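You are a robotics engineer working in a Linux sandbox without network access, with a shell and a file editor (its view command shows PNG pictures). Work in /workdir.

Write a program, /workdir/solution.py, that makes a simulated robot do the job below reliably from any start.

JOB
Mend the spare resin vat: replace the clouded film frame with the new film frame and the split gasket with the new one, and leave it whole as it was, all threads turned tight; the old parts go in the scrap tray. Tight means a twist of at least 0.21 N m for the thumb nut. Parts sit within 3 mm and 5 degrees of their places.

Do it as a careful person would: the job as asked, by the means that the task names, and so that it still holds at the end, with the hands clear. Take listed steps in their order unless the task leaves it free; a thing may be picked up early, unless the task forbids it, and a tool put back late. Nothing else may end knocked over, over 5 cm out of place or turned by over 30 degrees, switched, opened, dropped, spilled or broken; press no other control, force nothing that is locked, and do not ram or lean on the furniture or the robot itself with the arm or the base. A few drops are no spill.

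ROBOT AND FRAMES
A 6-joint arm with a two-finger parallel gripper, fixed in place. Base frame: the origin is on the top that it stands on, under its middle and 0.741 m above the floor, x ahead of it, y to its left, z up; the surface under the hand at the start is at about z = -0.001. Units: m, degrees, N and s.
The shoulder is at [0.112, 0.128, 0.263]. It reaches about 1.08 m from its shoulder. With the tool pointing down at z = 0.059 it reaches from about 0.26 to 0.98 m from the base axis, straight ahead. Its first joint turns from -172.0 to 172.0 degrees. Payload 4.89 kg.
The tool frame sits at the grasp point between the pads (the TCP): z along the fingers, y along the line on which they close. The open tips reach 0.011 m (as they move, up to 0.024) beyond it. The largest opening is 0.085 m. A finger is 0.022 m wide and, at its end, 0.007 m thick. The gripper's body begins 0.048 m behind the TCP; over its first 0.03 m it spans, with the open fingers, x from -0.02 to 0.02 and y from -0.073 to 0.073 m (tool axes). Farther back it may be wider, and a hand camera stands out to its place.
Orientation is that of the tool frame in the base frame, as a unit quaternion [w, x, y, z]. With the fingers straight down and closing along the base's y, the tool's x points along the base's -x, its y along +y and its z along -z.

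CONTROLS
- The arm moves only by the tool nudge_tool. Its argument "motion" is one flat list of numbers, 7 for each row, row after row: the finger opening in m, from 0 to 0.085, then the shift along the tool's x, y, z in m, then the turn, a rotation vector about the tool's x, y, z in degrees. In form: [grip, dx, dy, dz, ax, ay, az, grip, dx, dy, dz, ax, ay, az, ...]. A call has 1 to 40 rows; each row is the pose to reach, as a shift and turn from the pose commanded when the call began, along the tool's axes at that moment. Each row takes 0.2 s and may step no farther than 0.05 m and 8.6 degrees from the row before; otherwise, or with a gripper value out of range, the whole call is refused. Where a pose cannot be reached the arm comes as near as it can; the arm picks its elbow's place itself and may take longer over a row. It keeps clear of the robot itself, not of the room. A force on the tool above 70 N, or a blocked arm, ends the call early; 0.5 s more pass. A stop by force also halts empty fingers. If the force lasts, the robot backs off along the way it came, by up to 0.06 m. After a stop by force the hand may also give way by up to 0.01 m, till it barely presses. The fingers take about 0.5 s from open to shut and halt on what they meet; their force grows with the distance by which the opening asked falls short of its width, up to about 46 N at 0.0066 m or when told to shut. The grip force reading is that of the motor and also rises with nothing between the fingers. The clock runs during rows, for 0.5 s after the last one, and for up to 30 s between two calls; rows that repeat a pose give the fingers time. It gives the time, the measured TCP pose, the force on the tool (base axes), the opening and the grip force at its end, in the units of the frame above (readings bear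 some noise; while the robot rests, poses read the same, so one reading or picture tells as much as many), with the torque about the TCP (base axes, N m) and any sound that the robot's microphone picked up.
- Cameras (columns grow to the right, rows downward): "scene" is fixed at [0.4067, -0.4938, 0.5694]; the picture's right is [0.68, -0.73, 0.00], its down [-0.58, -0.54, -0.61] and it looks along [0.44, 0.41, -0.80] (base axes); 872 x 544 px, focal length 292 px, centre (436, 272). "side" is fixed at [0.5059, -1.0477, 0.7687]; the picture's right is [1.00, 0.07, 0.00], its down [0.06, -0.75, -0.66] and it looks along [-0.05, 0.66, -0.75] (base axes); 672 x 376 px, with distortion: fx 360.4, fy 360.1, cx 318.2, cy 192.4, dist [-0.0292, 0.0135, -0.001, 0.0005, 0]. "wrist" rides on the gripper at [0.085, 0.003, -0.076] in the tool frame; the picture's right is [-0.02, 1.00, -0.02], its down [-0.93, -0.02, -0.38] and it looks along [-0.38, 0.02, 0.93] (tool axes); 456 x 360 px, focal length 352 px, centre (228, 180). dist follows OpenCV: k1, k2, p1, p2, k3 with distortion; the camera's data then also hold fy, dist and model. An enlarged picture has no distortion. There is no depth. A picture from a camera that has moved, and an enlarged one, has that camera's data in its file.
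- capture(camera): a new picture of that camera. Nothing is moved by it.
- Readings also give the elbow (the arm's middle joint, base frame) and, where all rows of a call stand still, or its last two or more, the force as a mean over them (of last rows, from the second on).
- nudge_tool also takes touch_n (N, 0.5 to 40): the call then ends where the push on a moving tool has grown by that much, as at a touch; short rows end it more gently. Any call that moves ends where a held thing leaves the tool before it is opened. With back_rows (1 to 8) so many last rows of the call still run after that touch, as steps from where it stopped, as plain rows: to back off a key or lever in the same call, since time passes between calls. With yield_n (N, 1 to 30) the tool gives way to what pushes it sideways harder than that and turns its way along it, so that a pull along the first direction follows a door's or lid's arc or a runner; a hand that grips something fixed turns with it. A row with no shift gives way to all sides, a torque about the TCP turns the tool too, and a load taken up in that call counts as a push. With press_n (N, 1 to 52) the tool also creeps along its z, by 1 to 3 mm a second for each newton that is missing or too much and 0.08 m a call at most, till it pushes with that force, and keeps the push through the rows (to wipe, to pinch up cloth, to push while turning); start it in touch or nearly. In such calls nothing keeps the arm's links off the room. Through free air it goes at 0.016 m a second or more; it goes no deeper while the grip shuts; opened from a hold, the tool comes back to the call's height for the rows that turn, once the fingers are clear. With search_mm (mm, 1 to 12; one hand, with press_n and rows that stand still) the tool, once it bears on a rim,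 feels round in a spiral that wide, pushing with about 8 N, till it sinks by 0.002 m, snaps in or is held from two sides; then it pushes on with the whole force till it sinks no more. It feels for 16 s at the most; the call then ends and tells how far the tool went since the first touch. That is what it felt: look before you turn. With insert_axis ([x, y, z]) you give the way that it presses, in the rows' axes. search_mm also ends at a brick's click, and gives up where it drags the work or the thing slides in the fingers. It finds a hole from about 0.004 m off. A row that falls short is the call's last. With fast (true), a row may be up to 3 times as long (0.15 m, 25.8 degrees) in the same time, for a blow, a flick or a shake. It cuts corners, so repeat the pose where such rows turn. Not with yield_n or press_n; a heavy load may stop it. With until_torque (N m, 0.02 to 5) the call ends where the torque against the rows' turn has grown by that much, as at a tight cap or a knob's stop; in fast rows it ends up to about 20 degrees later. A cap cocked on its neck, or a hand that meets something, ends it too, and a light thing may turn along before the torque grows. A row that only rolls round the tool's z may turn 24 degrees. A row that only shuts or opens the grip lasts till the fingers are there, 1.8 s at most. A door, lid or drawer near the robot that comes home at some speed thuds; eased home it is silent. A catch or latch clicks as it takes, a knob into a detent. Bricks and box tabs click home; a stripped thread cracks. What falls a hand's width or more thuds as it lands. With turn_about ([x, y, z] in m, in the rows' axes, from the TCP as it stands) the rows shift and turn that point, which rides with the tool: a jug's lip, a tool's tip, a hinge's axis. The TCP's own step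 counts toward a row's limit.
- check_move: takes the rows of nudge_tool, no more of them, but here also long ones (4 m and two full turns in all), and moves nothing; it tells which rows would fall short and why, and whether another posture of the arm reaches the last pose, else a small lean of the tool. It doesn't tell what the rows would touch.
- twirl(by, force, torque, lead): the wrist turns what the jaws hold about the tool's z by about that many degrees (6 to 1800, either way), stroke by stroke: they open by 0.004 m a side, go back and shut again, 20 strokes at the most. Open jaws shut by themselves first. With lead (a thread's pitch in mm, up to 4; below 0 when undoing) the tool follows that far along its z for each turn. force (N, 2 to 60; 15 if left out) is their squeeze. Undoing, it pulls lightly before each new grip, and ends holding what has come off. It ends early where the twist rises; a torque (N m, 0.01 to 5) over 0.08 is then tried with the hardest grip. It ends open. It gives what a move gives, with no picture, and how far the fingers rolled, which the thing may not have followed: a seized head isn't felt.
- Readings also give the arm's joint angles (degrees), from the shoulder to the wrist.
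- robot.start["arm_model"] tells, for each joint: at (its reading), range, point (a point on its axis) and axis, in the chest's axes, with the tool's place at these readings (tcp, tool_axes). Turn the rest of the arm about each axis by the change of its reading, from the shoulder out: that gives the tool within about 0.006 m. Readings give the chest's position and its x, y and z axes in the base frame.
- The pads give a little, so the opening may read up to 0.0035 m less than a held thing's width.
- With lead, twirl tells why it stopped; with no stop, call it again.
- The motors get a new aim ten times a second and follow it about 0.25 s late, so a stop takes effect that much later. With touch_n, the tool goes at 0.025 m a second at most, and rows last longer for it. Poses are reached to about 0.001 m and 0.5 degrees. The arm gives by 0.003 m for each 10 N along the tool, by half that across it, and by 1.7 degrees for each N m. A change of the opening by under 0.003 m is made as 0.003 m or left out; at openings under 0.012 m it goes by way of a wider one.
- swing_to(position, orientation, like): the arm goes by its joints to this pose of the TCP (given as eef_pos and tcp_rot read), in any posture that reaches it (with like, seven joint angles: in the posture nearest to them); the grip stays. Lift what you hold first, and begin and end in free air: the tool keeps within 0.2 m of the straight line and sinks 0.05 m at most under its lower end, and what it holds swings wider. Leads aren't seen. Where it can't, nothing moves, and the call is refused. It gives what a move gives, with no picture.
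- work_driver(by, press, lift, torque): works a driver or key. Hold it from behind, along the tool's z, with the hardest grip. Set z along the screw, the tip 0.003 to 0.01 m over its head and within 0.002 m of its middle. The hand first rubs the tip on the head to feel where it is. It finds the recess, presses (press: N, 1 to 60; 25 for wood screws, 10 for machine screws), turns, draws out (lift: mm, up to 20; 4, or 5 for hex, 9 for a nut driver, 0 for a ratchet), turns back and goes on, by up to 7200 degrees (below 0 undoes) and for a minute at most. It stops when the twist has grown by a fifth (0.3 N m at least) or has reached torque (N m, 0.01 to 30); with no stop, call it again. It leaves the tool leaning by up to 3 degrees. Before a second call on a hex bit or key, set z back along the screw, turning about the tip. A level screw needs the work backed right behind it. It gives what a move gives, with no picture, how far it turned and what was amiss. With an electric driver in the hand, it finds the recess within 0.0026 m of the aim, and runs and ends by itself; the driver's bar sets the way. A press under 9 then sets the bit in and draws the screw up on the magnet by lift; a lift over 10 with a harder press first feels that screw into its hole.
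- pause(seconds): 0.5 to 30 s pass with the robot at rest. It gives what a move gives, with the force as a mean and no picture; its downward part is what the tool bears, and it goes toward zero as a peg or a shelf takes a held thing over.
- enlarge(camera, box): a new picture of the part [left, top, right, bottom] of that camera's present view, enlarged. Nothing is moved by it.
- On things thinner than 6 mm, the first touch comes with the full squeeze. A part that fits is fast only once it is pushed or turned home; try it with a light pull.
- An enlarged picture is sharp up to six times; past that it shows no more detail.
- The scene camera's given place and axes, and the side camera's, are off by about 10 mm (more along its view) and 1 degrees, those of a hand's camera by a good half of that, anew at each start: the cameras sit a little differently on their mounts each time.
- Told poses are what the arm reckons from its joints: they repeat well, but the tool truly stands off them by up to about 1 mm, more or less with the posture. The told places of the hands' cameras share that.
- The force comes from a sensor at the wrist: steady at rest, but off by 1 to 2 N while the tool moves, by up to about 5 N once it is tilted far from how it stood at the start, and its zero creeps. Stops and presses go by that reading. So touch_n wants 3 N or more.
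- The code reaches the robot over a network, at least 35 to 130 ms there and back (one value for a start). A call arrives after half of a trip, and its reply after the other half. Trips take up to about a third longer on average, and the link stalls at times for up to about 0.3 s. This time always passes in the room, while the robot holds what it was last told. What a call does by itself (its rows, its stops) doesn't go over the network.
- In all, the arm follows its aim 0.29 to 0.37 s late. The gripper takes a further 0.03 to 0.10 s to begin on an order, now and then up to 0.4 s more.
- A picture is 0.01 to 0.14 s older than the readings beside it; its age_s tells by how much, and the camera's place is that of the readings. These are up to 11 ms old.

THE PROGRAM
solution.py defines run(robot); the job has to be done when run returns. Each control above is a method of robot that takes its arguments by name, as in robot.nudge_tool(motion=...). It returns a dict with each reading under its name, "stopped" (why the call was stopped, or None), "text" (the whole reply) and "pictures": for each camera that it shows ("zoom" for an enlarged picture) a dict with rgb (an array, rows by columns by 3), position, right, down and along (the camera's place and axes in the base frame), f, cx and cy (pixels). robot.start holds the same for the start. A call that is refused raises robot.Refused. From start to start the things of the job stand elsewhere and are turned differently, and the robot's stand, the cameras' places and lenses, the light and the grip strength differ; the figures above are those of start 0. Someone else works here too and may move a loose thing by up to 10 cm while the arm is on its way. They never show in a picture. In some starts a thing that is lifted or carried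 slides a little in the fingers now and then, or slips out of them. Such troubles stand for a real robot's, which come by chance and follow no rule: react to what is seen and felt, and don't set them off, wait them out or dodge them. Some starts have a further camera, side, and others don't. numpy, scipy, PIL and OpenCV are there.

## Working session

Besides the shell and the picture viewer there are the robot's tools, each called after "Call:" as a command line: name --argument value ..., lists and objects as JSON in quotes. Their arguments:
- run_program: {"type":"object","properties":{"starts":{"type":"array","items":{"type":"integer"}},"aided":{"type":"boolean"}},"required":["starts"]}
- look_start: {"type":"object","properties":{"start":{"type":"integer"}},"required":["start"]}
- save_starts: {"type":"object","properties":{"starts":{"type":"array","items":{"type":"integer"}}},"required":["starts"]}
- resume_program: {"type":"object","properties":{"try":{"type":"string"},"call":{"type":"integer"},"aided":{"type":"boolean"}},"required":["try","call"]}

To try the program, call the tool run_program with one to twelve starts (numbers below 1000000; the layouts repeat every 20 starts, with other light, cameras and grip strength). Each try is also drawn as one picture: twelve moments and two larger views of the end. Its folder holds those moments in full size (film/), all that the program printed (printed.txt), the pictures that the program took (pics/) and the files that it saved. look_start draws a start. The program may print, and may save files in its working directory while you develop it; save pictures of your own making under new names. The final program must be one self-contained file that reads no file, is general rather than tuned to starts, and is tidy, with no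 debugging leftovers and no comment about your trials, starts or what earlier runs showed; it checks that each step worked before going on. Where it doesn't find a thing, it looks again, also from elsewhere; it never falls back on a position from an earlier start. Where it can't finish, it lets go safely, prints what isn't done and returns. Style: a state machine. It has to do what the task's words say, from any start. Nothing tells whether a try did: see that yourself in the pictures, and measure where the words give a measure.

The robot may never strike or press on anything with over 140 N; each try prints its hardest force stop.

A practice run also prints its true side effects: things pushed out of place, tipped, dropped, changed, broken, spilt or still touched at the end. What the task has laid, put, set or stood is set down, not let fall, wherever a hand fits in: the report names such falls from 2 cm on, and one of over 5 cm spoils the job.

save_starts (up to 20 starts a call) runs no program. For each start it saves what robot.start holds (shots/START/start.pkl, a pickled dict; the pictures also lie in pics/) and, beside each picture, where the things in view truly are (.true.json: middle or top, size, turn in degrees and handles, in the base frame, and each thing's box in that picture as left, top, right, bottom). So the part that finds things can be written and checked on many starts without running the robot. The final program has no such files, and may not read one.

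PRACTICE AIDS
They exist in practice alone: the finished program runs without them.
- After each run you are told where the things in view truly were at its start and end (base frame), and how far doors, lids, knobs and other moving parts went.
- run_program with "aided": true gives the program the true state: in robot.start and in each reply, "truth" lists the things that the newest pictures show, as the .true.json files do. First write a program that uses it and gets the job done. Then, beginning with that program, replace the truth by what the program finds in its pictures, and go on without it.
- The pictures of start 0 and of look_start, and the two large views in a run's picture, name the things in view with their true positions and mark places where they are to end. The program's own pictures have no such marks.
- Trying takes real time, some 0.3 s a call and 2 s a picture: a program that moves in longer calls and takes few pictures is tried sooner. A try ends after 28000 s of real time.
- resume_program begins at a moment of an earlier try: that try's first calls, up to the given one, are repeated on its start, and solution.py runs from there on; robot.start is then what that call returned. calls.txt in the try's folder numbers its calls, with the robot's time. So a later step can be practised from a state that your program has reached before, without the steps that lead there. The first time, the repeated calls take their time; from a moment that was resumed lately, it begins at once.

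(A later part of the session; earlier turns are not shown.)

Call:
run_program --starts '[0,1,3,4,12,20,21]' --aided true

```text
start 0: the program ran to its end; ended at 22 s after 18 calls; force stops 0; side effects: the hand isn't clear of spare vat film; picture: runs/012_start0/film.png
truly, at the start (base frame, m): vat carrier middle [0.406, -0.241, 0.029], turned 2.0 degrees; new film frame middle [0.244, -0.274, 0.011], turned -25.0 degrees; new gasket middle [0.307, -0.137, 0.016], turned -25.0 degrees; vat body middle [0.406, -0.241, 0.031], turned 2.0 degrees; dust cover middle [0.406, -0.242, 0.054], turned 2.0 degrees; thumb nut middle [0.32, -0.244, 0.056], turned 2.0 degrees; thumb nut middle [0.492, -0.238, 0.056], turned -170.0 degrees; clouded film frame middle [0.406, -0.24, 0.02], turned 2.0 degrees; split gasket middle [0.406, -0.24, 0.023], turned 2.0 degrees; scrap tray top [0.705, -0.563, 0.002], turned -48.0 degrees; leaflet middle [0.589, -0.1, 0.123], turned -43.0 degrees
truly, at the end (base frame, m): vat carrier middle [0.406, -0.242, 0.029], turned 2.0 degrees; new film frame middle [0.245, -0.276, 0.011], turned -24.0 degrees; new gasket middle [0.307, -0.139, 0.016], turned -24.0 degrees; vat body middle [0.406, -0.242, 0.031], turned 2.0 degrees; dust cover middle [0.406, -0.243, 0.054], turned 2.0 degrees; thumb nut middle [0.32, -0.246, 0.056], turned 2.0 degrees; thumb nut middle [0.492, -0.238, 0.056], turned -170.0 degrees; clouded film frame middle [0.406, -0.241, 0.02], turned 2.0 degrees; split gasket middle [0.406, -0.241, 0.023], turned 2.0 degrees; scrap tray top [0.705, -0.563, 0.002], turned -48.0 degrees; leaflet middle [0.589, -0.1, 0.123], turned -43.0 degrees
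A [[0.076, 0.015]]
0.0047
0 [-2.9, 0.4, -3.6] [-0.02, -0.15, 0.26] ([0.407, -0.24, 0.031], 2.0, 2) ([0.245, -0.275, 0.019], -24.0, 3)
1 [-0.4, 0.1, 0.0] [0.02, -0.04, 0.0] ([0.406, -0.242, 0.029], 2.0, 1) ([0.245, -0.276, 0.011], -24.0, 1)
2 [-0.4, 0.1, 0.4] [0.0, -0.08, 0.01] ([0.406, -0.242, 0.029], 2.0, 1) ([0.245, -0.276, 0.011], -24.0, 1)
pull [-0.1, 0.0, -0.2] [0.03, 0.01, 0.01] ([0.406, -0.242, 0.029], 2.0, 1) ([0.245, -0.276, 0.011], -24.0, 1)

start 1: the program ran to its end; ended at 22 s after 18 calls; force stops 0; side effects: spare vat gasket is still touched; picture: runs/012_start1/film.png
truly, at the start (base frame, m): vat carrier middle [0.358, -0.32, 0.028], turned -46.0 degrees; new film frame middle [0.225, -0.281, 0.008], turned -34.0 degrees; new gasket middle [0.309, -0.157, 0.01], turned -34.0 degrees; vat body middle [0.358, -0.32, 0.031], turned -46.0 degrees; dust cover middle [0.358, -0.32, 0.054], turned -46.0 degrees; thumb nut middle [0.297, -0.258, 0.056], turned -46.0 degrees; thumb nut middle [0.42, -0.383, 0.056], turned -30.0 degrees; clouded film frame middle [0.358, -0.32, 0.019], turned -46.0 degrees; split gasket middle [0.358, -0.32, 0.022], turned -46.0 degrees; scrap tray top [0.697, -0.574, 0.002], turned -38.0 degrees; leaflet middle [0.66, -0.119, 0.136], turned -41.0 degrees
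truly, at the end (base frame, m): vat carrier middle [0.353, -0.306, 0.035], turned -46.0 degrees; new film frame middle [0.22, -0.266, 0.008], turned -32.0 degrees; new gasket middle [0.305, -0.142, 0.028], turned -34.0 degrees; vat body middle [0.353, -0.306, 0.037], turned -46.0 degrees; dust cover middle [0.351, -0.308, 0.06], turned -45.0 degrees; thumb nut middle [0.289, -0.246, 0.062], turned -46.0 degrees; thumb nut middle [0.412, -0.372, 0.062], turned -30.0 degrees; clouded film frame middle [0.354, -0.305, 0.026], turned -46.0 degrees; split gasket middle [0.353, -0.306, 0.029], turned -46.0 degrees; scrap tray top [0.697, -0.574, 0.002], turned -38.0 degrees; leaflet middle [0.66, -0.119, 0.136], turned -41.0 degrees
A [[0.051, -0.042]]
0.0048
0 [-0.3, 7.6, -3.3] [-0.52, -0.46, 0.04] ([0.358, -0.322, 0.031], -46.0, 2) ([0.309, -0.158, 0.017], -34.0, 2)
1 [0.2, 8.0, -3.2] [-0.51, -0.36, 0.07] ([0.357, -0.325, 0.032], -46.0, 4) ([0.31, -0.16, 0.022], -34.0, 4)
2 [0.4, 8.9, -2.6] [-0.43, -0.14, 0.2] ([0.357, -0.329, 0.035], -47.0, 7) ([0.312, -0.164, 0.027], -35.0, 7)
pull [0.9, -7.2, -4.6] [-0.48, -0.07, 0.39] ([0.353, -0.306, 0.035], -46.0, 7) ([0.305, -0.142, 0.028], -34.0, 7)

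start 3: the program ran to its end; ended at 22 s after 18 calls; force stops 0; side effects: spare vat film is still touched; picture: runs/012_start3/film.png
truly, at the start (base frame, m): vat carrier middle [0.518, 0.028, 0.03], turned 10.0 degrees; new film frame middle [0.372, 0.051, 0.009], turned 3.0 degrees; new gasket middle [0.363, 0.201, 0.009], turned 3.0 degrees; vat body middle [0.518, 0.028, 0.032], turned 10.0 degrees; dust cover middle [0.518, 0.028, 0.056], turned 10.0 degrees; thumb nut middle [0.428, 0.013, 0.06], turned 167.0 degrees; thumb nut middle [0.608, 0.044, 0.059], turned -29.0 degrees; clouded film frame middle [0.518, 0.028, 0.02], turned 10.0 degrees; split gasket middle [0.518, 0.028, 0.023], turned 10.0 degrees; scrap tray top [0.879, 0.179, 0.002], turned 4.0 degrees; leaflet middle [0.431, 0.396, 0.138], turned -2.0 degrees
truly, at the end (base frame, m): vat carrier middle [0.508, 0.026, 0.033], turned 12.0 degrees; new film frame middle [0.351, 0.045, 0.02], turned 4.0 degrees; new gasket middle [0.363, 0.201, 0.009], turned 3.0 degrees; vat body middle [0.508, 0.026, 0.035], turned 13.0 degrees; dust cover middle [0.508, 0.026, 0.059], turned 13.0 degrees; thumb nut middle [0.42, 0.006, 0.065], turned 169.0 degrees; thumb nut middle [0.598, 0.046, 0.059], turned -27.0 degrees; clouded film frame middle [0.507, 0.026, 0.023], turned 12.0 degrees; split gasket middle [0.507, 0.026, 0.026], turned 12.0 degrees; scrap tray top [0.879, 0.179, 0.002], turned 4.0 degrees; leaflet middle [0.431, 0.396, 0.138], turned -2.0 degrees
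A [[0.041, 0.007]]
0.0048
0 [-4.1, 2.0, -1.8] [0.26, -0.37, -0.03] ([0.518, 0.028, 0.031], 10.0, 1) ([0.373, 0.051, 0.013], 3.0, 2)
1 [-3.6, 1.2, -2.6] [0.43, -0.34, -0.19] ([0.519, 0.029, 0.032], 10.0, 2) ([0.373, 0.052, 0.016], 3.0, 4)
2 [-6.4, 1.4, -3.4] [0.47, -0.06, -0.31] ([0.52, 0.029, 0.033], 9.0, 2) ([0.375, 0.052, 0.02], 2.0, 6)
pull [6.9, -2.0, -8.8] [0.56, 0.15, 0.2] ([0.508, 0.026, 0.033], 12.0, 2) ([0.351, 0.045, 0.02], 4.0, 6)

start 4: the program ran to its end; ended at 22 s after 18 calls; force stops 0; side effects: spare vat film is still touched; picture: runs/012_start4/film.png
truly, at the start (base frame, m): vat carrier middle [0.189, -0.613, 0.02], turned -34.0 degrees; new film frame middle [0.065, -0.463, 0.002], turned -66.0 degrees; new gasket middle [0.202, -0.402, 0.001], turned -66.0 degrees; vat body middle [0.189, -0.613, 0.023], turned -34.0 degrees; dust cover middle [0.19, -0.613, 0.046], turned -34.0 degrees; thumb nut middle [0.116, -0.564, 0.048], turned -132.0 degrees; thumb nut middle [0.263, -0.663, 0.049], turned 47.0 degrees; clouded film frame middle [0.189, -0.613, 0.011], turned -34.0 degrees; split gasket middle [0.189, -0.613, 0.014], turned -34.0 degrees; scrap tray top [0.2, -0.878, -0.006], turned -92.0 degrees; leaflet middle [0.543, -0.676, 0.122], turned -92.0 degrees
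truly, at the end (base frame, m): vat carrier middle [0.179, -0.6, 0.029], turned -32.0 degrees; new film frame middle [0.051, -0.453, 0.026], turned -65.0 degrees; new gasket middle [0.202, -0.402, 0.001], turned -66.0 degrees; vat body middle [0.18, -0.6, 0.031], turned -33.0 degrees; dust cover middle [0.182, -0.601, 0.054], turned -33.0 degrees; thumb nut middle [0.107, -0.554, 0.064], turned -130.0 degrees; thumb nut middle [0.256, -0.649, 0.049], turned 49.0 degrees; clouded film frame middle [0.179, -0.6, 0.019], turned -33.0 degrees; split gasket middle [0.179, -0.6, 0.022], turned -33.0 degrees; scrap tray top [0.2, -0.878, -0.006], turned -92.0 degrees
A [[0.082, 0.044]]
0.0048
0 [-1.3, 2.5, -5.2] [-0.14, -0.47, -0.22] ([0.19, -0.614, 0.023], -34.0, 1) ([0.066, -0.463, 0.01], -66.0, 2)
1 [-5.0, 6.7, -4.4] [-0.15, -0.57, -0.28] ([0.192, -0.615, 0.026], -34.0, 3) ([0.068, -0.464, 0.018], -66.0, 3)
2 [-4.7, 6.9, -5.3] [-0.01, -0.34, -0.29] ([0.194, -0.616, 0.028], -34.0, 5) ([0.071, -0.465, 0.026], -67.0, 5)
pull [5.1, -4.9, -7.5] [0.16, -0.39, 0.18] ([0.179, -0.6, 0.029], -32.0, 5) ([0.051, -0.453, 0.026], -65.0, 5)

start 12: the program crashed; ended at 5 s after 5 calls; force stops 0; side effects: none; picture: runs/012_start12/film.png
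truly, at the start (base frame, m): vat carrier middle [0.183, 0.399, 0.035], turned 60.0 degrees; new film frame middle [0.129, 0.284, 0.015], turned 64.0 degrees; new gasket middle [-0.006, 0.352, 0.011], turned 60.0 degrees; vat body middle [0.182, 0.4, 0.038], turned 60.0 degrees; dust cover middle [0.18, 0.402, 0.061], turned 60.0 degrees; thumb nut middle [0.136, 0.322, 0.065], turned 24.0 degrees; thumb nut middle [0.226, 0.478, 0.064], turned -63.0 degrees; clouded film frame middle [0.183, 0.399, 0.026], turned 60.0 degrees; split gasket middle [0.183, 0.399, 0.029], turned 60.0 degrees; scrap tray top [0.449, 0.762, 0.004], turned 37.0 degrees; leaflet middle [0.083, 0.824, 0.128], turned 59.0 degrees
truly, at the end (base frame, m): vat carrier middle [0.175, 0.408, 0.035], turned 61.0 degrees; new film frame middle [0.124, 0.292, 0.015], turned 65.0 degrees; new gasket middle [-0.006, 0.352, 0.011], turned 60.0 degrees; vat body middle [0.174, 0.409, 0.038], turned 61.0 degrees; dust cover middle [0.172, 0.411, 0.061], turned 61.0 degrees; thumb nut middle [0.129, 0.331, 0.065], turned 25.0 degrees; thumb nut middle [0.216, 0.489, 0.064], turned -62.0 degrees; clouded film frame middle [0.175, 0.408, 0.026], turned 61.0 degrees; split gasket middle [0.174, 0.409, 0.029], turned 61.0 degrees; scrap tray top [0.449, 0.762, 0.004], turned 37.0 degrees
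A [[0.034, 0.057], [0.027, -0.04]]
Traceback (most recent call last):
  File "solution.py", line 85, in run
    a.go(g+Z*0.021,step=0.004,touch_n=4)
    ~~~~^^^^^^^^^^^^^^^^^^^^^^^^^^^^^^^^
  File "solution.py", line 22, in go
    s.last=s.r.nudge_tool(motion=[float(x) for x in rows],**kw)
           ~~~~~~~~~~~~~~^^^^^^^^^^^^^^^^^^^^^^^^^^^^^^^^^^^^^^
Refused: motion must be a list of 7 to 280 entries

start 20: the program ran to its end; ended at 19 s after 15 calls; force stops 0; side effects: spare vat film is still touched; picture: runs/012_start20/film.png
truly, at the start (base frame, m): vat carrier middle [0.406, -0.241, 0.029], turned 2.0 degrees; new film frame middle [0.244, -0.274, 0.011], turned -25.0 degrees; new gasket middle [0.307, -0.137, 0.016], turned -25.0 degrees; vat body middle [0.406, -0.241, 0.031], turned 2.0 degrees; dust cover middle [0.406, -0.242, 0.054], turned 2.0 degrees; thumb nut middle [0.32, -0.244, 0.056], turned 2.0 degrees; thumb nut middle [0.492, -0.238, 0.056], turned -170.0 degrees; clouded film frame middle [0.406, -0.24, 0.02], turned 2.0 degrees; split gasket middle [0.406, -0.24, 0.023], turned 2.0 degrees; scrap tray top [0.705, -0.563, 0.002], turned -48.0 degrees
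truly, at the end (base frame, m): vat carrier middle [0.395, -0.254, 0.029], turned -14.0 degrees; new film frame middle [0.231, -0.242, 0.011], turned -40.0 degrees; new gasket middle [0.329, -0.128, 0.016], turned -40.0 degrees; vat body middle [0.395, -0.254, 0.031], turned -14.0 degrees; dust cover middle [0.395, -0.255, 0.054], turned -14.0 degrees; thumb nut middle [0.312, -0.234, 0.056], turned -14.0 degrees; thumb nut middle [0.479, -0.275, 0.056], turned 174.0 degrees; clouded film frame middle [0.395, -0.254, 0.02], turned -14.0 degrees; split gasket middle [0.395, -0.254, 0.023], turned -14.0 degrees; scrap tray top [0.705, -0.563, 0.002], turned -48.0 degrees; leaflet middle [0.589, -0.1, 0.123], turned -43.0 degrees
B [[0.076, 0.015]]
0.0048
0 [-7.3, 2.5, 0.0] [0.14, 0.16, 1.0] ([0.407, -0.247, 0.029], -11.0, 1) ([0.243, -0.244, 0.011], -37.0, 1)
1 [8.5, 1.1, 0.2] [0.1, 0.04, -1.01] ([0.396, -0.244, 0.029], 12.0, 1) ([0.242, -0.304, 0.011], -15.0, 1)
2 [-7.8, 2.7, 0.6] [0.08, 0.09, 0.95] ([0.395, -0.254, 0.029], -14.0, 1) ([0.231, -0.242, 0.011], -40.0, 1)

start 21: the program ran to its end; ended at 19 s after 15 calls; force stops 0; side effects: spare vat gasket is still touched; picture: runs/012_start21/film.png
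truly, at the start (base frame, m): vat carrier middle [0.358, -0.321, 0.028], turned -46.0 degrees; new film frame middle [0.225, -0.282, 0.008], turned -34.0 degrees; new gasket middle [0.309, -0.157, 0.01], turned -34.0 degrees; vat body middle [0.358, -0.321, 0.031], turned -46.0 degrees; dust cover middle [0.358, -0.321, 0.054], turned -46.0 degrees; thumb nut middle [0.297, -0.258, 0.056], turned -46.0 degrees; thumb nut middle [0.42, -0.383, 0.056], turned -30.0 degrees; clouded film frame middle [0.358, -0.321, 0.019], turned -46.0 degrees; split gasket middle [0.358, -0.321, 0.022], turned -46.0 degrees; scrap tray top [0.696, -0.574, 0.002], turned -38.0 degrees
truly, at the end (base frame, m): vat carrier middle [0.354, -0.319, 0.028], turned -55.0 degrees; new film frame middle [0.229, -0.264, 0.008], turned -35.0 degrees; new gasket middle [0.334, -0.149, 0.01], turned -44.0 degrees; vat body middle [0.354, -0.319, 0.031], turned -55.0 degrees; dust cover middle [0.354, -0.318, 0.054], turned -55.0 degrees; thumb nut middle [0.305, -0.246, 0.056], turned -55.0 degrees; thumb nut middle [0.404, -0.391, 0.056], turned -39.0 degrees; clouded film frame middle [0.354, -0.319, 0.019], turned -55.0 degrees; split gasket middle [0.354, -0.319, 0.022], turned -55.0 degrees; scrap tray top [0.696, -0.574, 0.002], turned -38.0 degrees; leaflet middle [0.66, -0.12, 0.136], turned -41.0 degrees
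B [[0.052, -0.042]]
0.0048
0 [0.7, 2.5, 3.3] [-0.36, -0.6, 0.94] ([0.354, -0.331, 0.028], -55.0, 1) ([0.332, -0.162, 0.01], -43.0, 1)
1 [-0.8, -2.2, 2.1] [-0.17, -0.15, -1.03] ([0.354, -0.302, 0.028], -36.0, 1) ([0.277, -0.149, 0.01], -24.0, 1)
2 [0.5, 0.3, 0.4] [-0.01, -0.11, 1.06] ([0.354, -0.319, 0.028], -55.0, 0) ([0.334, -0.149, 0.01], -44.0, 1)
```

```bash
cd /workdir && cat lib0.py && ls runs shots && cat solution.py | tail -80
```

```text
import numpy as np, pickle, time
from scipy.spatial.transform import Rotation as Rot
def Rdown(yaw):
    "tool pointing down; yaw = heading of the tool's x (towards the camera), degrees"
    c,s=np.cos(np.radians(yaw)),np.sin(np.radians(yaw))
    return np.array([[c,s,0],[s,-c,0],[0,0,-1.]])
class Arm:
    def __init__(s,robot):
        s.r=robot; s.last=robot.start; s.grip=min(0.085,robot.start['width'])
    @property
    def p(s): return np.array(s.last['eef_pos'])
    @property
    def R(s): return Rot.from_quat(s.last['tcp_rot'],scalar_first=True).as_matrix()
    def go(s,p=None,R=None,grip=None,step=0.045,hold=0,**kw):
        p0,R0=s.p,s.R
        p=p0 if p is None else np.array(p,float); R=R0 if R is None else R
        if grip is not None: s.grip=grip
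        d=R0.T@(p-p0); rv=np.degrees(Rot.from_matrix(R0.T@R).as_rotvec())
        n=int(max(1,np.ceil(np.linalg.norm(d)/step),np.ceil(np.linalg.norm(rv)/8)))
        rows=[]
        for i in list(range(1,n+1))+[n]*hold: rows+=[s.grip,*(d*i/n),*(rv*i/n)]
        s.last=s.r.nudge_tool(motion=[float(x) for x in rows],**kw)
        return s.last
    def show(s,tag=''):
        l=s.last
        print(tag,l['clock'],l['eef_pos'],'F',l['contact_force'],'T',l['wrist_torque'],'w',l['width'],l['grip_force'],l['stopped'])
def thing(r,name,k=0): return [t for t in r['truth'] if t['name']==name][k]
def rows(a,rs,**kw):
    a.last=a.r.nudge_tool(motion=[float(x) for r in rs for x in r],**kw); a.grip=rs[-1][0]; return a.last
def roll(a,deg,grip,dz=0,step=24,hold=0,pre=0,**kw):
    n=int(max(1,np.ceil(abs(deg)/step)))
    return rows(a,[[grip,0,0,dz*i/n,0,0,deg*i/n] for i in [0]*pre+list(range(1,n+1))+[n]*hold],**kw)
def j6(a): return a.last['joint angles'][6]
def mf(a): return a.last.get('mean force')
def tr(r,*names): print('   TRUTH',[(t['name'],t.get('centre'),t['yaw'],t.get('tilt')) for t in r['truth'] if t['name'] in names])
def unscrew(a,robot):
    roll(a,168-j6(a),0.036)
    for k in range(16):
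        t=time.time()
        rows(a,[[0.0,0,0,0,0,0,0]])
        d=-168-j6(a)
        roll(a,d,0.0,dz=d/360*0.001,hold=2)
        a.show(f'{k} turned {j6(a)} {mf(a)}')
        rows(a,[[0,0,0,-0.002,0,0,0]]*3)
        f=mf(a)[2]
        if f>-1: break
        d=168-j6(a); n=int(np.ceil(d/24))
        try: rows(a,[[0.036,0,0,0.002,0,0,0]]+[[0.036,0,0,0.002,0,0,d*i/5] for i in range(1,6)],fast=True)
        except robot.Refused as e:
            print(e)
            rows(a,[[0.036,0,0,0.002,0,0,0]]+[[0.036,0,0,0.002,0,0,d*i/n] for i in range(1,n+1)])
        a.show(f'  back {j6(a)} {time.time()-t}')
def look(a,robot,pt,yaw,dist,tilt=0,zoom=None):
    R=Rdown(yaw)@Rot.from_euler('y',tilt,degrees=True).as_matrix()
    cam=np.array([0.085,0.003,-0.076]); al=np.array([-0.38,0.02,0.93])
    a.go(np.array(pt)-R@(cam+al*dist),R,hold=1)
    return robot.enlarge(camera='wrist',box=zoom) if zoom else robot.capture(camera='wrist')
def heading(yaw): return np.array([np.cos(np.radians(yaw)),np.sin(np.radians(yaw)),0])
Z=np.array([0,0,1.])
def j1at(c): return np.degrees(np.arctan2(c[1],c[0]-0.06)-np.arcsin(0.134/np.hypot(c[1],c[0]-0.06)))
def wrap(x): return (x+180)%360-180
def best(c,yaw): return yaw if abs(wrap(j1at(c)+180-yaw))<=90 else yaw+180
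def travel(a,p,yaw,grip=None,h=0.3):
    cur=np.degrees(np.arctan2(a.R[1,0],a.R[0,0]))
    a.go([a.p[0],a.p[1],h],Rdown(cur))
    want=wrap(j1at(p)+180-yaw); d=(j1at(p)-want)-(a.last['joint angles'][0]-j6(a))
    p0=a.p; q=np.array([p[0],p[1],h])
    a.go((p0+q)/2,Rdown(cur+d/2),grip); a.go(q,Rdown(yaw)); a.go(p)
runs:
003_start10
004_start10
005_start10
006_start10
007_start10
008_start10
009_start0
009_start1
009_start11
009_start12
009_start15
009_start7
010_start0
010_start1
010_start12
010_start3
010_start4
010_start7
011_start0
012_start0
012_start1
012_start12
012_start20
012_start21
012_start3
012_start4

shots:
0
1
10
11
12
13
14
15
17
18
19
2
20
21
23
27
29
3
31
32
35
36
4
47
5
51
55
56
6
7
8
9
        rows=[]
        for i in list(range(1,n+1))+[n]*hold: rows+=[s.grip,*(d*i/n),*(rv*i/n)]
        s.last=s.r.nudge_tool(motion=[float(x) for x in rows],**kw)
        return s.last
    def show(s,tag=''):
        l=s.last
        print(tag,l['clock'],l['eef_pos'],'F',l['contact_force'],'T',l['wrist_torque'],'w',l['width'],l['grip_force'],l['stopped'])
def thing(r,name,k=0): return [t for t in r['truth'] if t['name']==name][k]
def rows(a,rs,**kw):
    a.last=a.r.nudge_tool(motion=[float(x) for r in rs for x in r],**kw); a.grip=rs[-1][0]; return a.last
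def roll(a,deg,grip,dz=0,step=24,hold=0,pre=0,**kw):
    n=int(max(1,np.ceil(abs(deg)/step)))
    return rows(a,[[grip,0,0,dz*i/n,0,0,deg*i/n] for i in [0]*pre+list(range(1,n+1))+[n]*hold],**kw)
def j6(a): return a.last['joint angles'][6]
def mf(a): return a.last.get('mean force')
def tr(r,*names): print('   TRUTH',[(t['name'],t.get('centre'),t['yaw'],t.get('tilt')) for t in r['truth'] if t['name'] in names])
def unscrew(a,robot):
    roll(a,168-j6(a),0.036)
    for k in range(16):
        t=time.time()
        rows(a,[[0.0,0,0,0,0,0,0]])
        d=-168-j6(a)
        roll(a,d,0.0,dz=d/360*0.001,hold=2)
        a.show(f'{k} turned {j6(a)} {mf(a)}')
        rows(a,[[0,0,0,-0.002,0,0,0]]*3)
        f=mf(a)[2]
        if f>-1: break
        d=168-j6(a); n=int(np.ceil(d/24))
        try: rows(a,[[0.036,0,0,0.002,0,0,0]]+[[0.036,0,0,0.002,0,0,d*i/5] for i in range(1,6)],fast=True)
        except robot.Refused as e:
            print(e)
            rows(a,[[0.036,0,0,0.002,0,0,0]]+[[0.036,0,0,0.002,0,0,d*i/n] for i in range(1,n+1)])
        a.show(f'  back {j6(a)} {time.time()-t}')
def look(a,robot,pt,yaw,dist,tilt=0,zoom=None):
    R=Rdown(yaw)@Rot.from_euler('y',tilt,degrees=True).as_matrix()
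    cam=np.array([0.085,0.003,-0.076]); al=np.array([-0.38,0.02,0.93])
    a.go(np.array(pt)-R@(cam+al*dist),R,hold=1)
    return robot.enlarge(camera='wrist',box=zoom) if zoom else robot.capture(camera='wrist')
def heading(yaw): return np.array([np.cos(np.radians(yaw)),np.sin(np.radians(yaw)),0])
Z=np.array([0,0,1.])
def j1at(c): return np.degrees(np.arctan2(c[1],c[0]-0.06)-np.arcsin(0.134/np.hypot(c[1],c[0]-0.06)))
def wrap(x): return (x+180)%360-180
def best(c,yaw): return yaw if abs(wrap(j1at(c)+180-yaw))<=90 else yaw+180
def travel(a,p,yaw,grip=None,h=0.3):
    cur=np.degrees(np.arctan2(a.R[1,0],a.R[0,0]))
    a.go([a.p[0],a.p[1],h],Rdown(cur))
    want=wrap(j1at(p)+180-yaw); d=(j1at(p)-want)-(a.last['joint angles'][0]-j6(a))
    p0=a.p; q=np.array([p[0],p[1],h])
    a.go((p0+q)/2,Rdown(cur+d/2),grip); a.go(q,Rdown(yaw)); a.go(p)
def run(robot):
    a=Arm(robot)
    T={t['name']:t for t in robot.start['truth']}
    b=T['vat carrier']; s=b['size'][0]/0.211; c=np.array(b['centre']); z0=T['new gasket']['foot_top_z'][0]
    mode='A' if round(a.p[0],4) in (0.5565,0.4909,0.2653,0.1462,0.3064) else 'B'
    name='new gasket' if T['new gasket']['tilt']==1 else 'new film frame'
    t=T[name]; f=np.array(t['centre']); u=heading(t['yaw']); v=heading(t['yaw']+90)
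    off=0.039 if name=='new gasket' else 0
    tabs=[f+k*s*(u*off+v*0.056) for k in (1,-1)]
    g=max(tabs,key=lambda g:np.linalg.norm(g-c))
    if g[0]<0.03: g=min(tabs,key=lambda g:np.linalg.norm(g-c))
    feet=[c+s*(i*0.095*heading(b['yaw'])+j*0.049*heading(b['yaw']+90)) for i in(1,-1) for j in(1,-1)]
    print(mode,[np.round([(x-f)@u/s,(x-f)@v/s],3).tolist() for x in feet if abs((x-f)@u)<0.12 and abs((x-f)@v)<0.07])
    foot=min(feet,key=lambda x:max(abs((x-f)@u)-0.1,abs((x-f)@v)-0.053)).copy(); foot[2]=z0+0.003
    yaw=best(g,t['yaw'])
    travel(a,g+Z*0.08,yaw,0.018)
    a.go(g+Z*0.021,step=0.004,touch_n=4)
    a.go(grip=0); print(a.last['width'])
    def st(tag):
        r=robot.capture(camera='side'); r2=robot.capture(camera='wrist'); D={t['name']:t for t in r['truth']+r2['truth']}
        print(tag,a.last['contact_force'],a.last['wrist_torque'],*[(D[n]['centre'],D[n]['yaw'],D[n]['tilt']) for n in('vat carrier',name) if n in D])
    d=(f-foot)*[1,1,0]; d/=np.linalg.norm(d)
    if mode=='A':
        for k in range(3):
            ax=a.R.T@np.cross(d,Z)
            rows(a,[[0,0,0,0,*(ax*i)] for i in range(1,9)],turn_about=list(a.R.T@(foot-a.p))); st(k)
        e=a.R.T@d; rows(a,[[0,*(e*0.002*i),0,0,0] for i in range(1,16)]); st('pull')
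    else:
        for k,sg in enumerate((1,-2,2)):
            e=a.R.T@d
            rows(a,[[0,*(e*0.0005*i),0,0,sg*2*i] for i in range(1,11)],turn_about=list(a.R.T@(foot-a.p))); st(k)
```

View /workdir/start0/pics/000_scene.png

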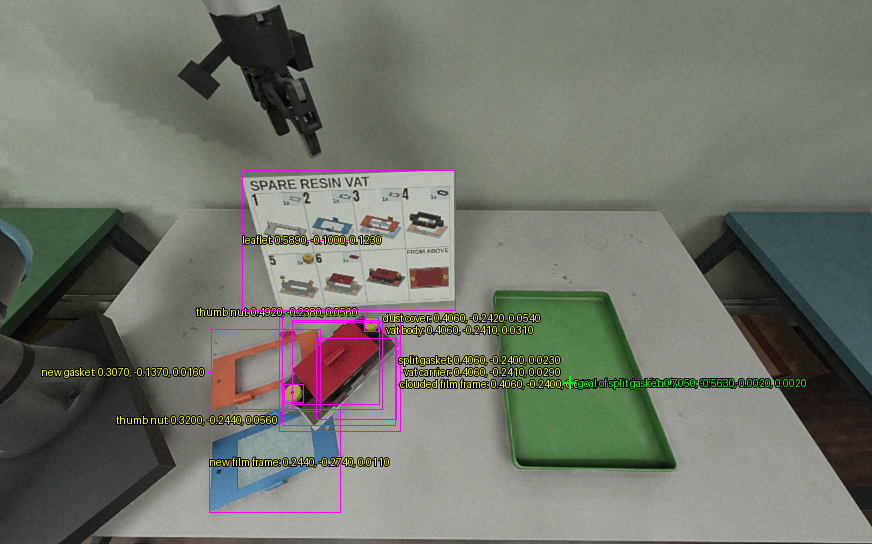

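```bash
cd /workdir && ls shots/0 shots/0/pics && cat shots/0/pics/*scene*.true.json | head -c 2500; cat mont.py; python3 mont.py tmp/all_a.png 3 0.62 $(for i in 0 1 2 3 4 5 6 7 8 9 10 11; do ls shots/$i/pics/*scene.png; done); python3 mont.py tmp/all_b.png 3 0.62 $(for i in 12 13 14 15 36 17 18 19; do ls shots/$i/pics/*scene.png; done)
```

```text
shots/0:
pics
start.pkl

shots/0/pics:
000_scene.json
000_scene.png
000_scene.true.json
000_side.json
000_side.png
000_side.true.json
000_wrist.json
000_wrist.png
000_wrist.true.json
{"time_s": 0.0, "things": [{"name": "vat carrier", "centre": [0.406, -0.241, 0.029], "size": [0.203, 0.116, 0.058], "yaw": 2.0, "tilt": 1, "foot_top_z": [-0.001, 0.06], "box": [279, 313, 400, 431]}, {"name": "new film frame", "centre": [0.244, -0.274, 0.011], "size": [0.196, 0.113, 0.02], "yaw": -25.0, "tilt": 1, "foot_top_z": [-0.001, 0.023], "box": [209, 409, 340, 512]}, {"name": "new gasket", "centre": [0.307, -0.137, 0.016], "size": [0.196, 0.113, 0.02], "yaw": -25.0, "tilt": 4, "foot_top_z": [-0.002, 0.034], "box": [211, 329, 320, 411]}, {"name": "vat body", "centre": [0.406, -0.241, 0.031], "size": [0.196, 0.089, 0.031], "yaw": 2.0, "tilt": 1, "foot_top_z": [0.015, 0.048], "box": [292, 322, 382, 409]}, {"name": "dust cover", "centre": [0.406, -0.242, 0.054], "size": [0.133, 0.087, 0.025], "yaw": 2.0, "tilt": 1, "foot_top_z": [0.04, 0.068], "box": [292, 320, 379, 404]}, {"name": "thumb nut", "centre": [0.32, -0.244, 0.056], "size": [0.025, 0.025, 0.018], "yaw": 2.0, "tilt": 1, "foot_top_z": [0.047, 0.065], "box": [284, 384, 303, 402]}, {"name": "thumb nut", "centre": [0.492, -0.238, 0.056], "size": [0.025, 0.025, 0.018], "yaw": -170.0, "tilt": 1, "foot_top_z": [0.047, 0.065], "box": [364, 317, 378, 331]}, {"name": "clouded film frame", "centre":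 [0.406, -0.24, 0.02], "size": [0.196, 0.113, 0.02], "yaw": 2.0, "tilt": 1, "foot_top_z": [0.009, 0.032], "box": [316, 338, 396, 419]}, {"name": "split gasket", "centre": [0.406, -0.24, 0.023], "size": [0.196, 0.113, 0.02], "yaw": 2.0, "tilt": 1, "foot_top_z": [0.011, 0.035], "box": [282, 315, 395, 425]}, {"name": "scrap tray", "top": [0.705, -0.563, 0.002], "size": [0.248, 0.324], "yaw": -48.0}, {"name": "leaflet", "centre": [0.589, -0.1, 0.123], "size": [0.395, 0.181, 0.249], "yaw": -43.0, "tilt": 0, "foot_top_z": [-0.001, 0.248], "box": [242, 170, 455, 310]}]}import sys
from PIL import Image, ImageDraw
import os
def mont(files,out,cols=3,scale=1.0):
    ims=[Image.open(f).convert('RGB') for f in files]
    w=int(max(i.width for i in ims)*scale); h=int(max(i.height for i in ims)*scale)
    rows=(len(ims)+cols-1)//cols
    M=Image.new('RGB',(w*cols,h*rows))
    for k,(i,f) in enumerate(zip(ims,files)):
        i=i.resize((int(i.width*scale),int(i.height*scale)),Image.LANCZOS)
        ImageDraw.Draw(i).text((3,3),os.path.basename(f)[:-4],fill='red',font_size=14)
        M.paste(i,((k%cols)*w,(k//cols)*h))
    M.save(out)
if __name__=='__main__':
    mont(sys.argv[4:],sys.argv[1],int(sys.argv[2]),float(sys.argv[3]))
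```

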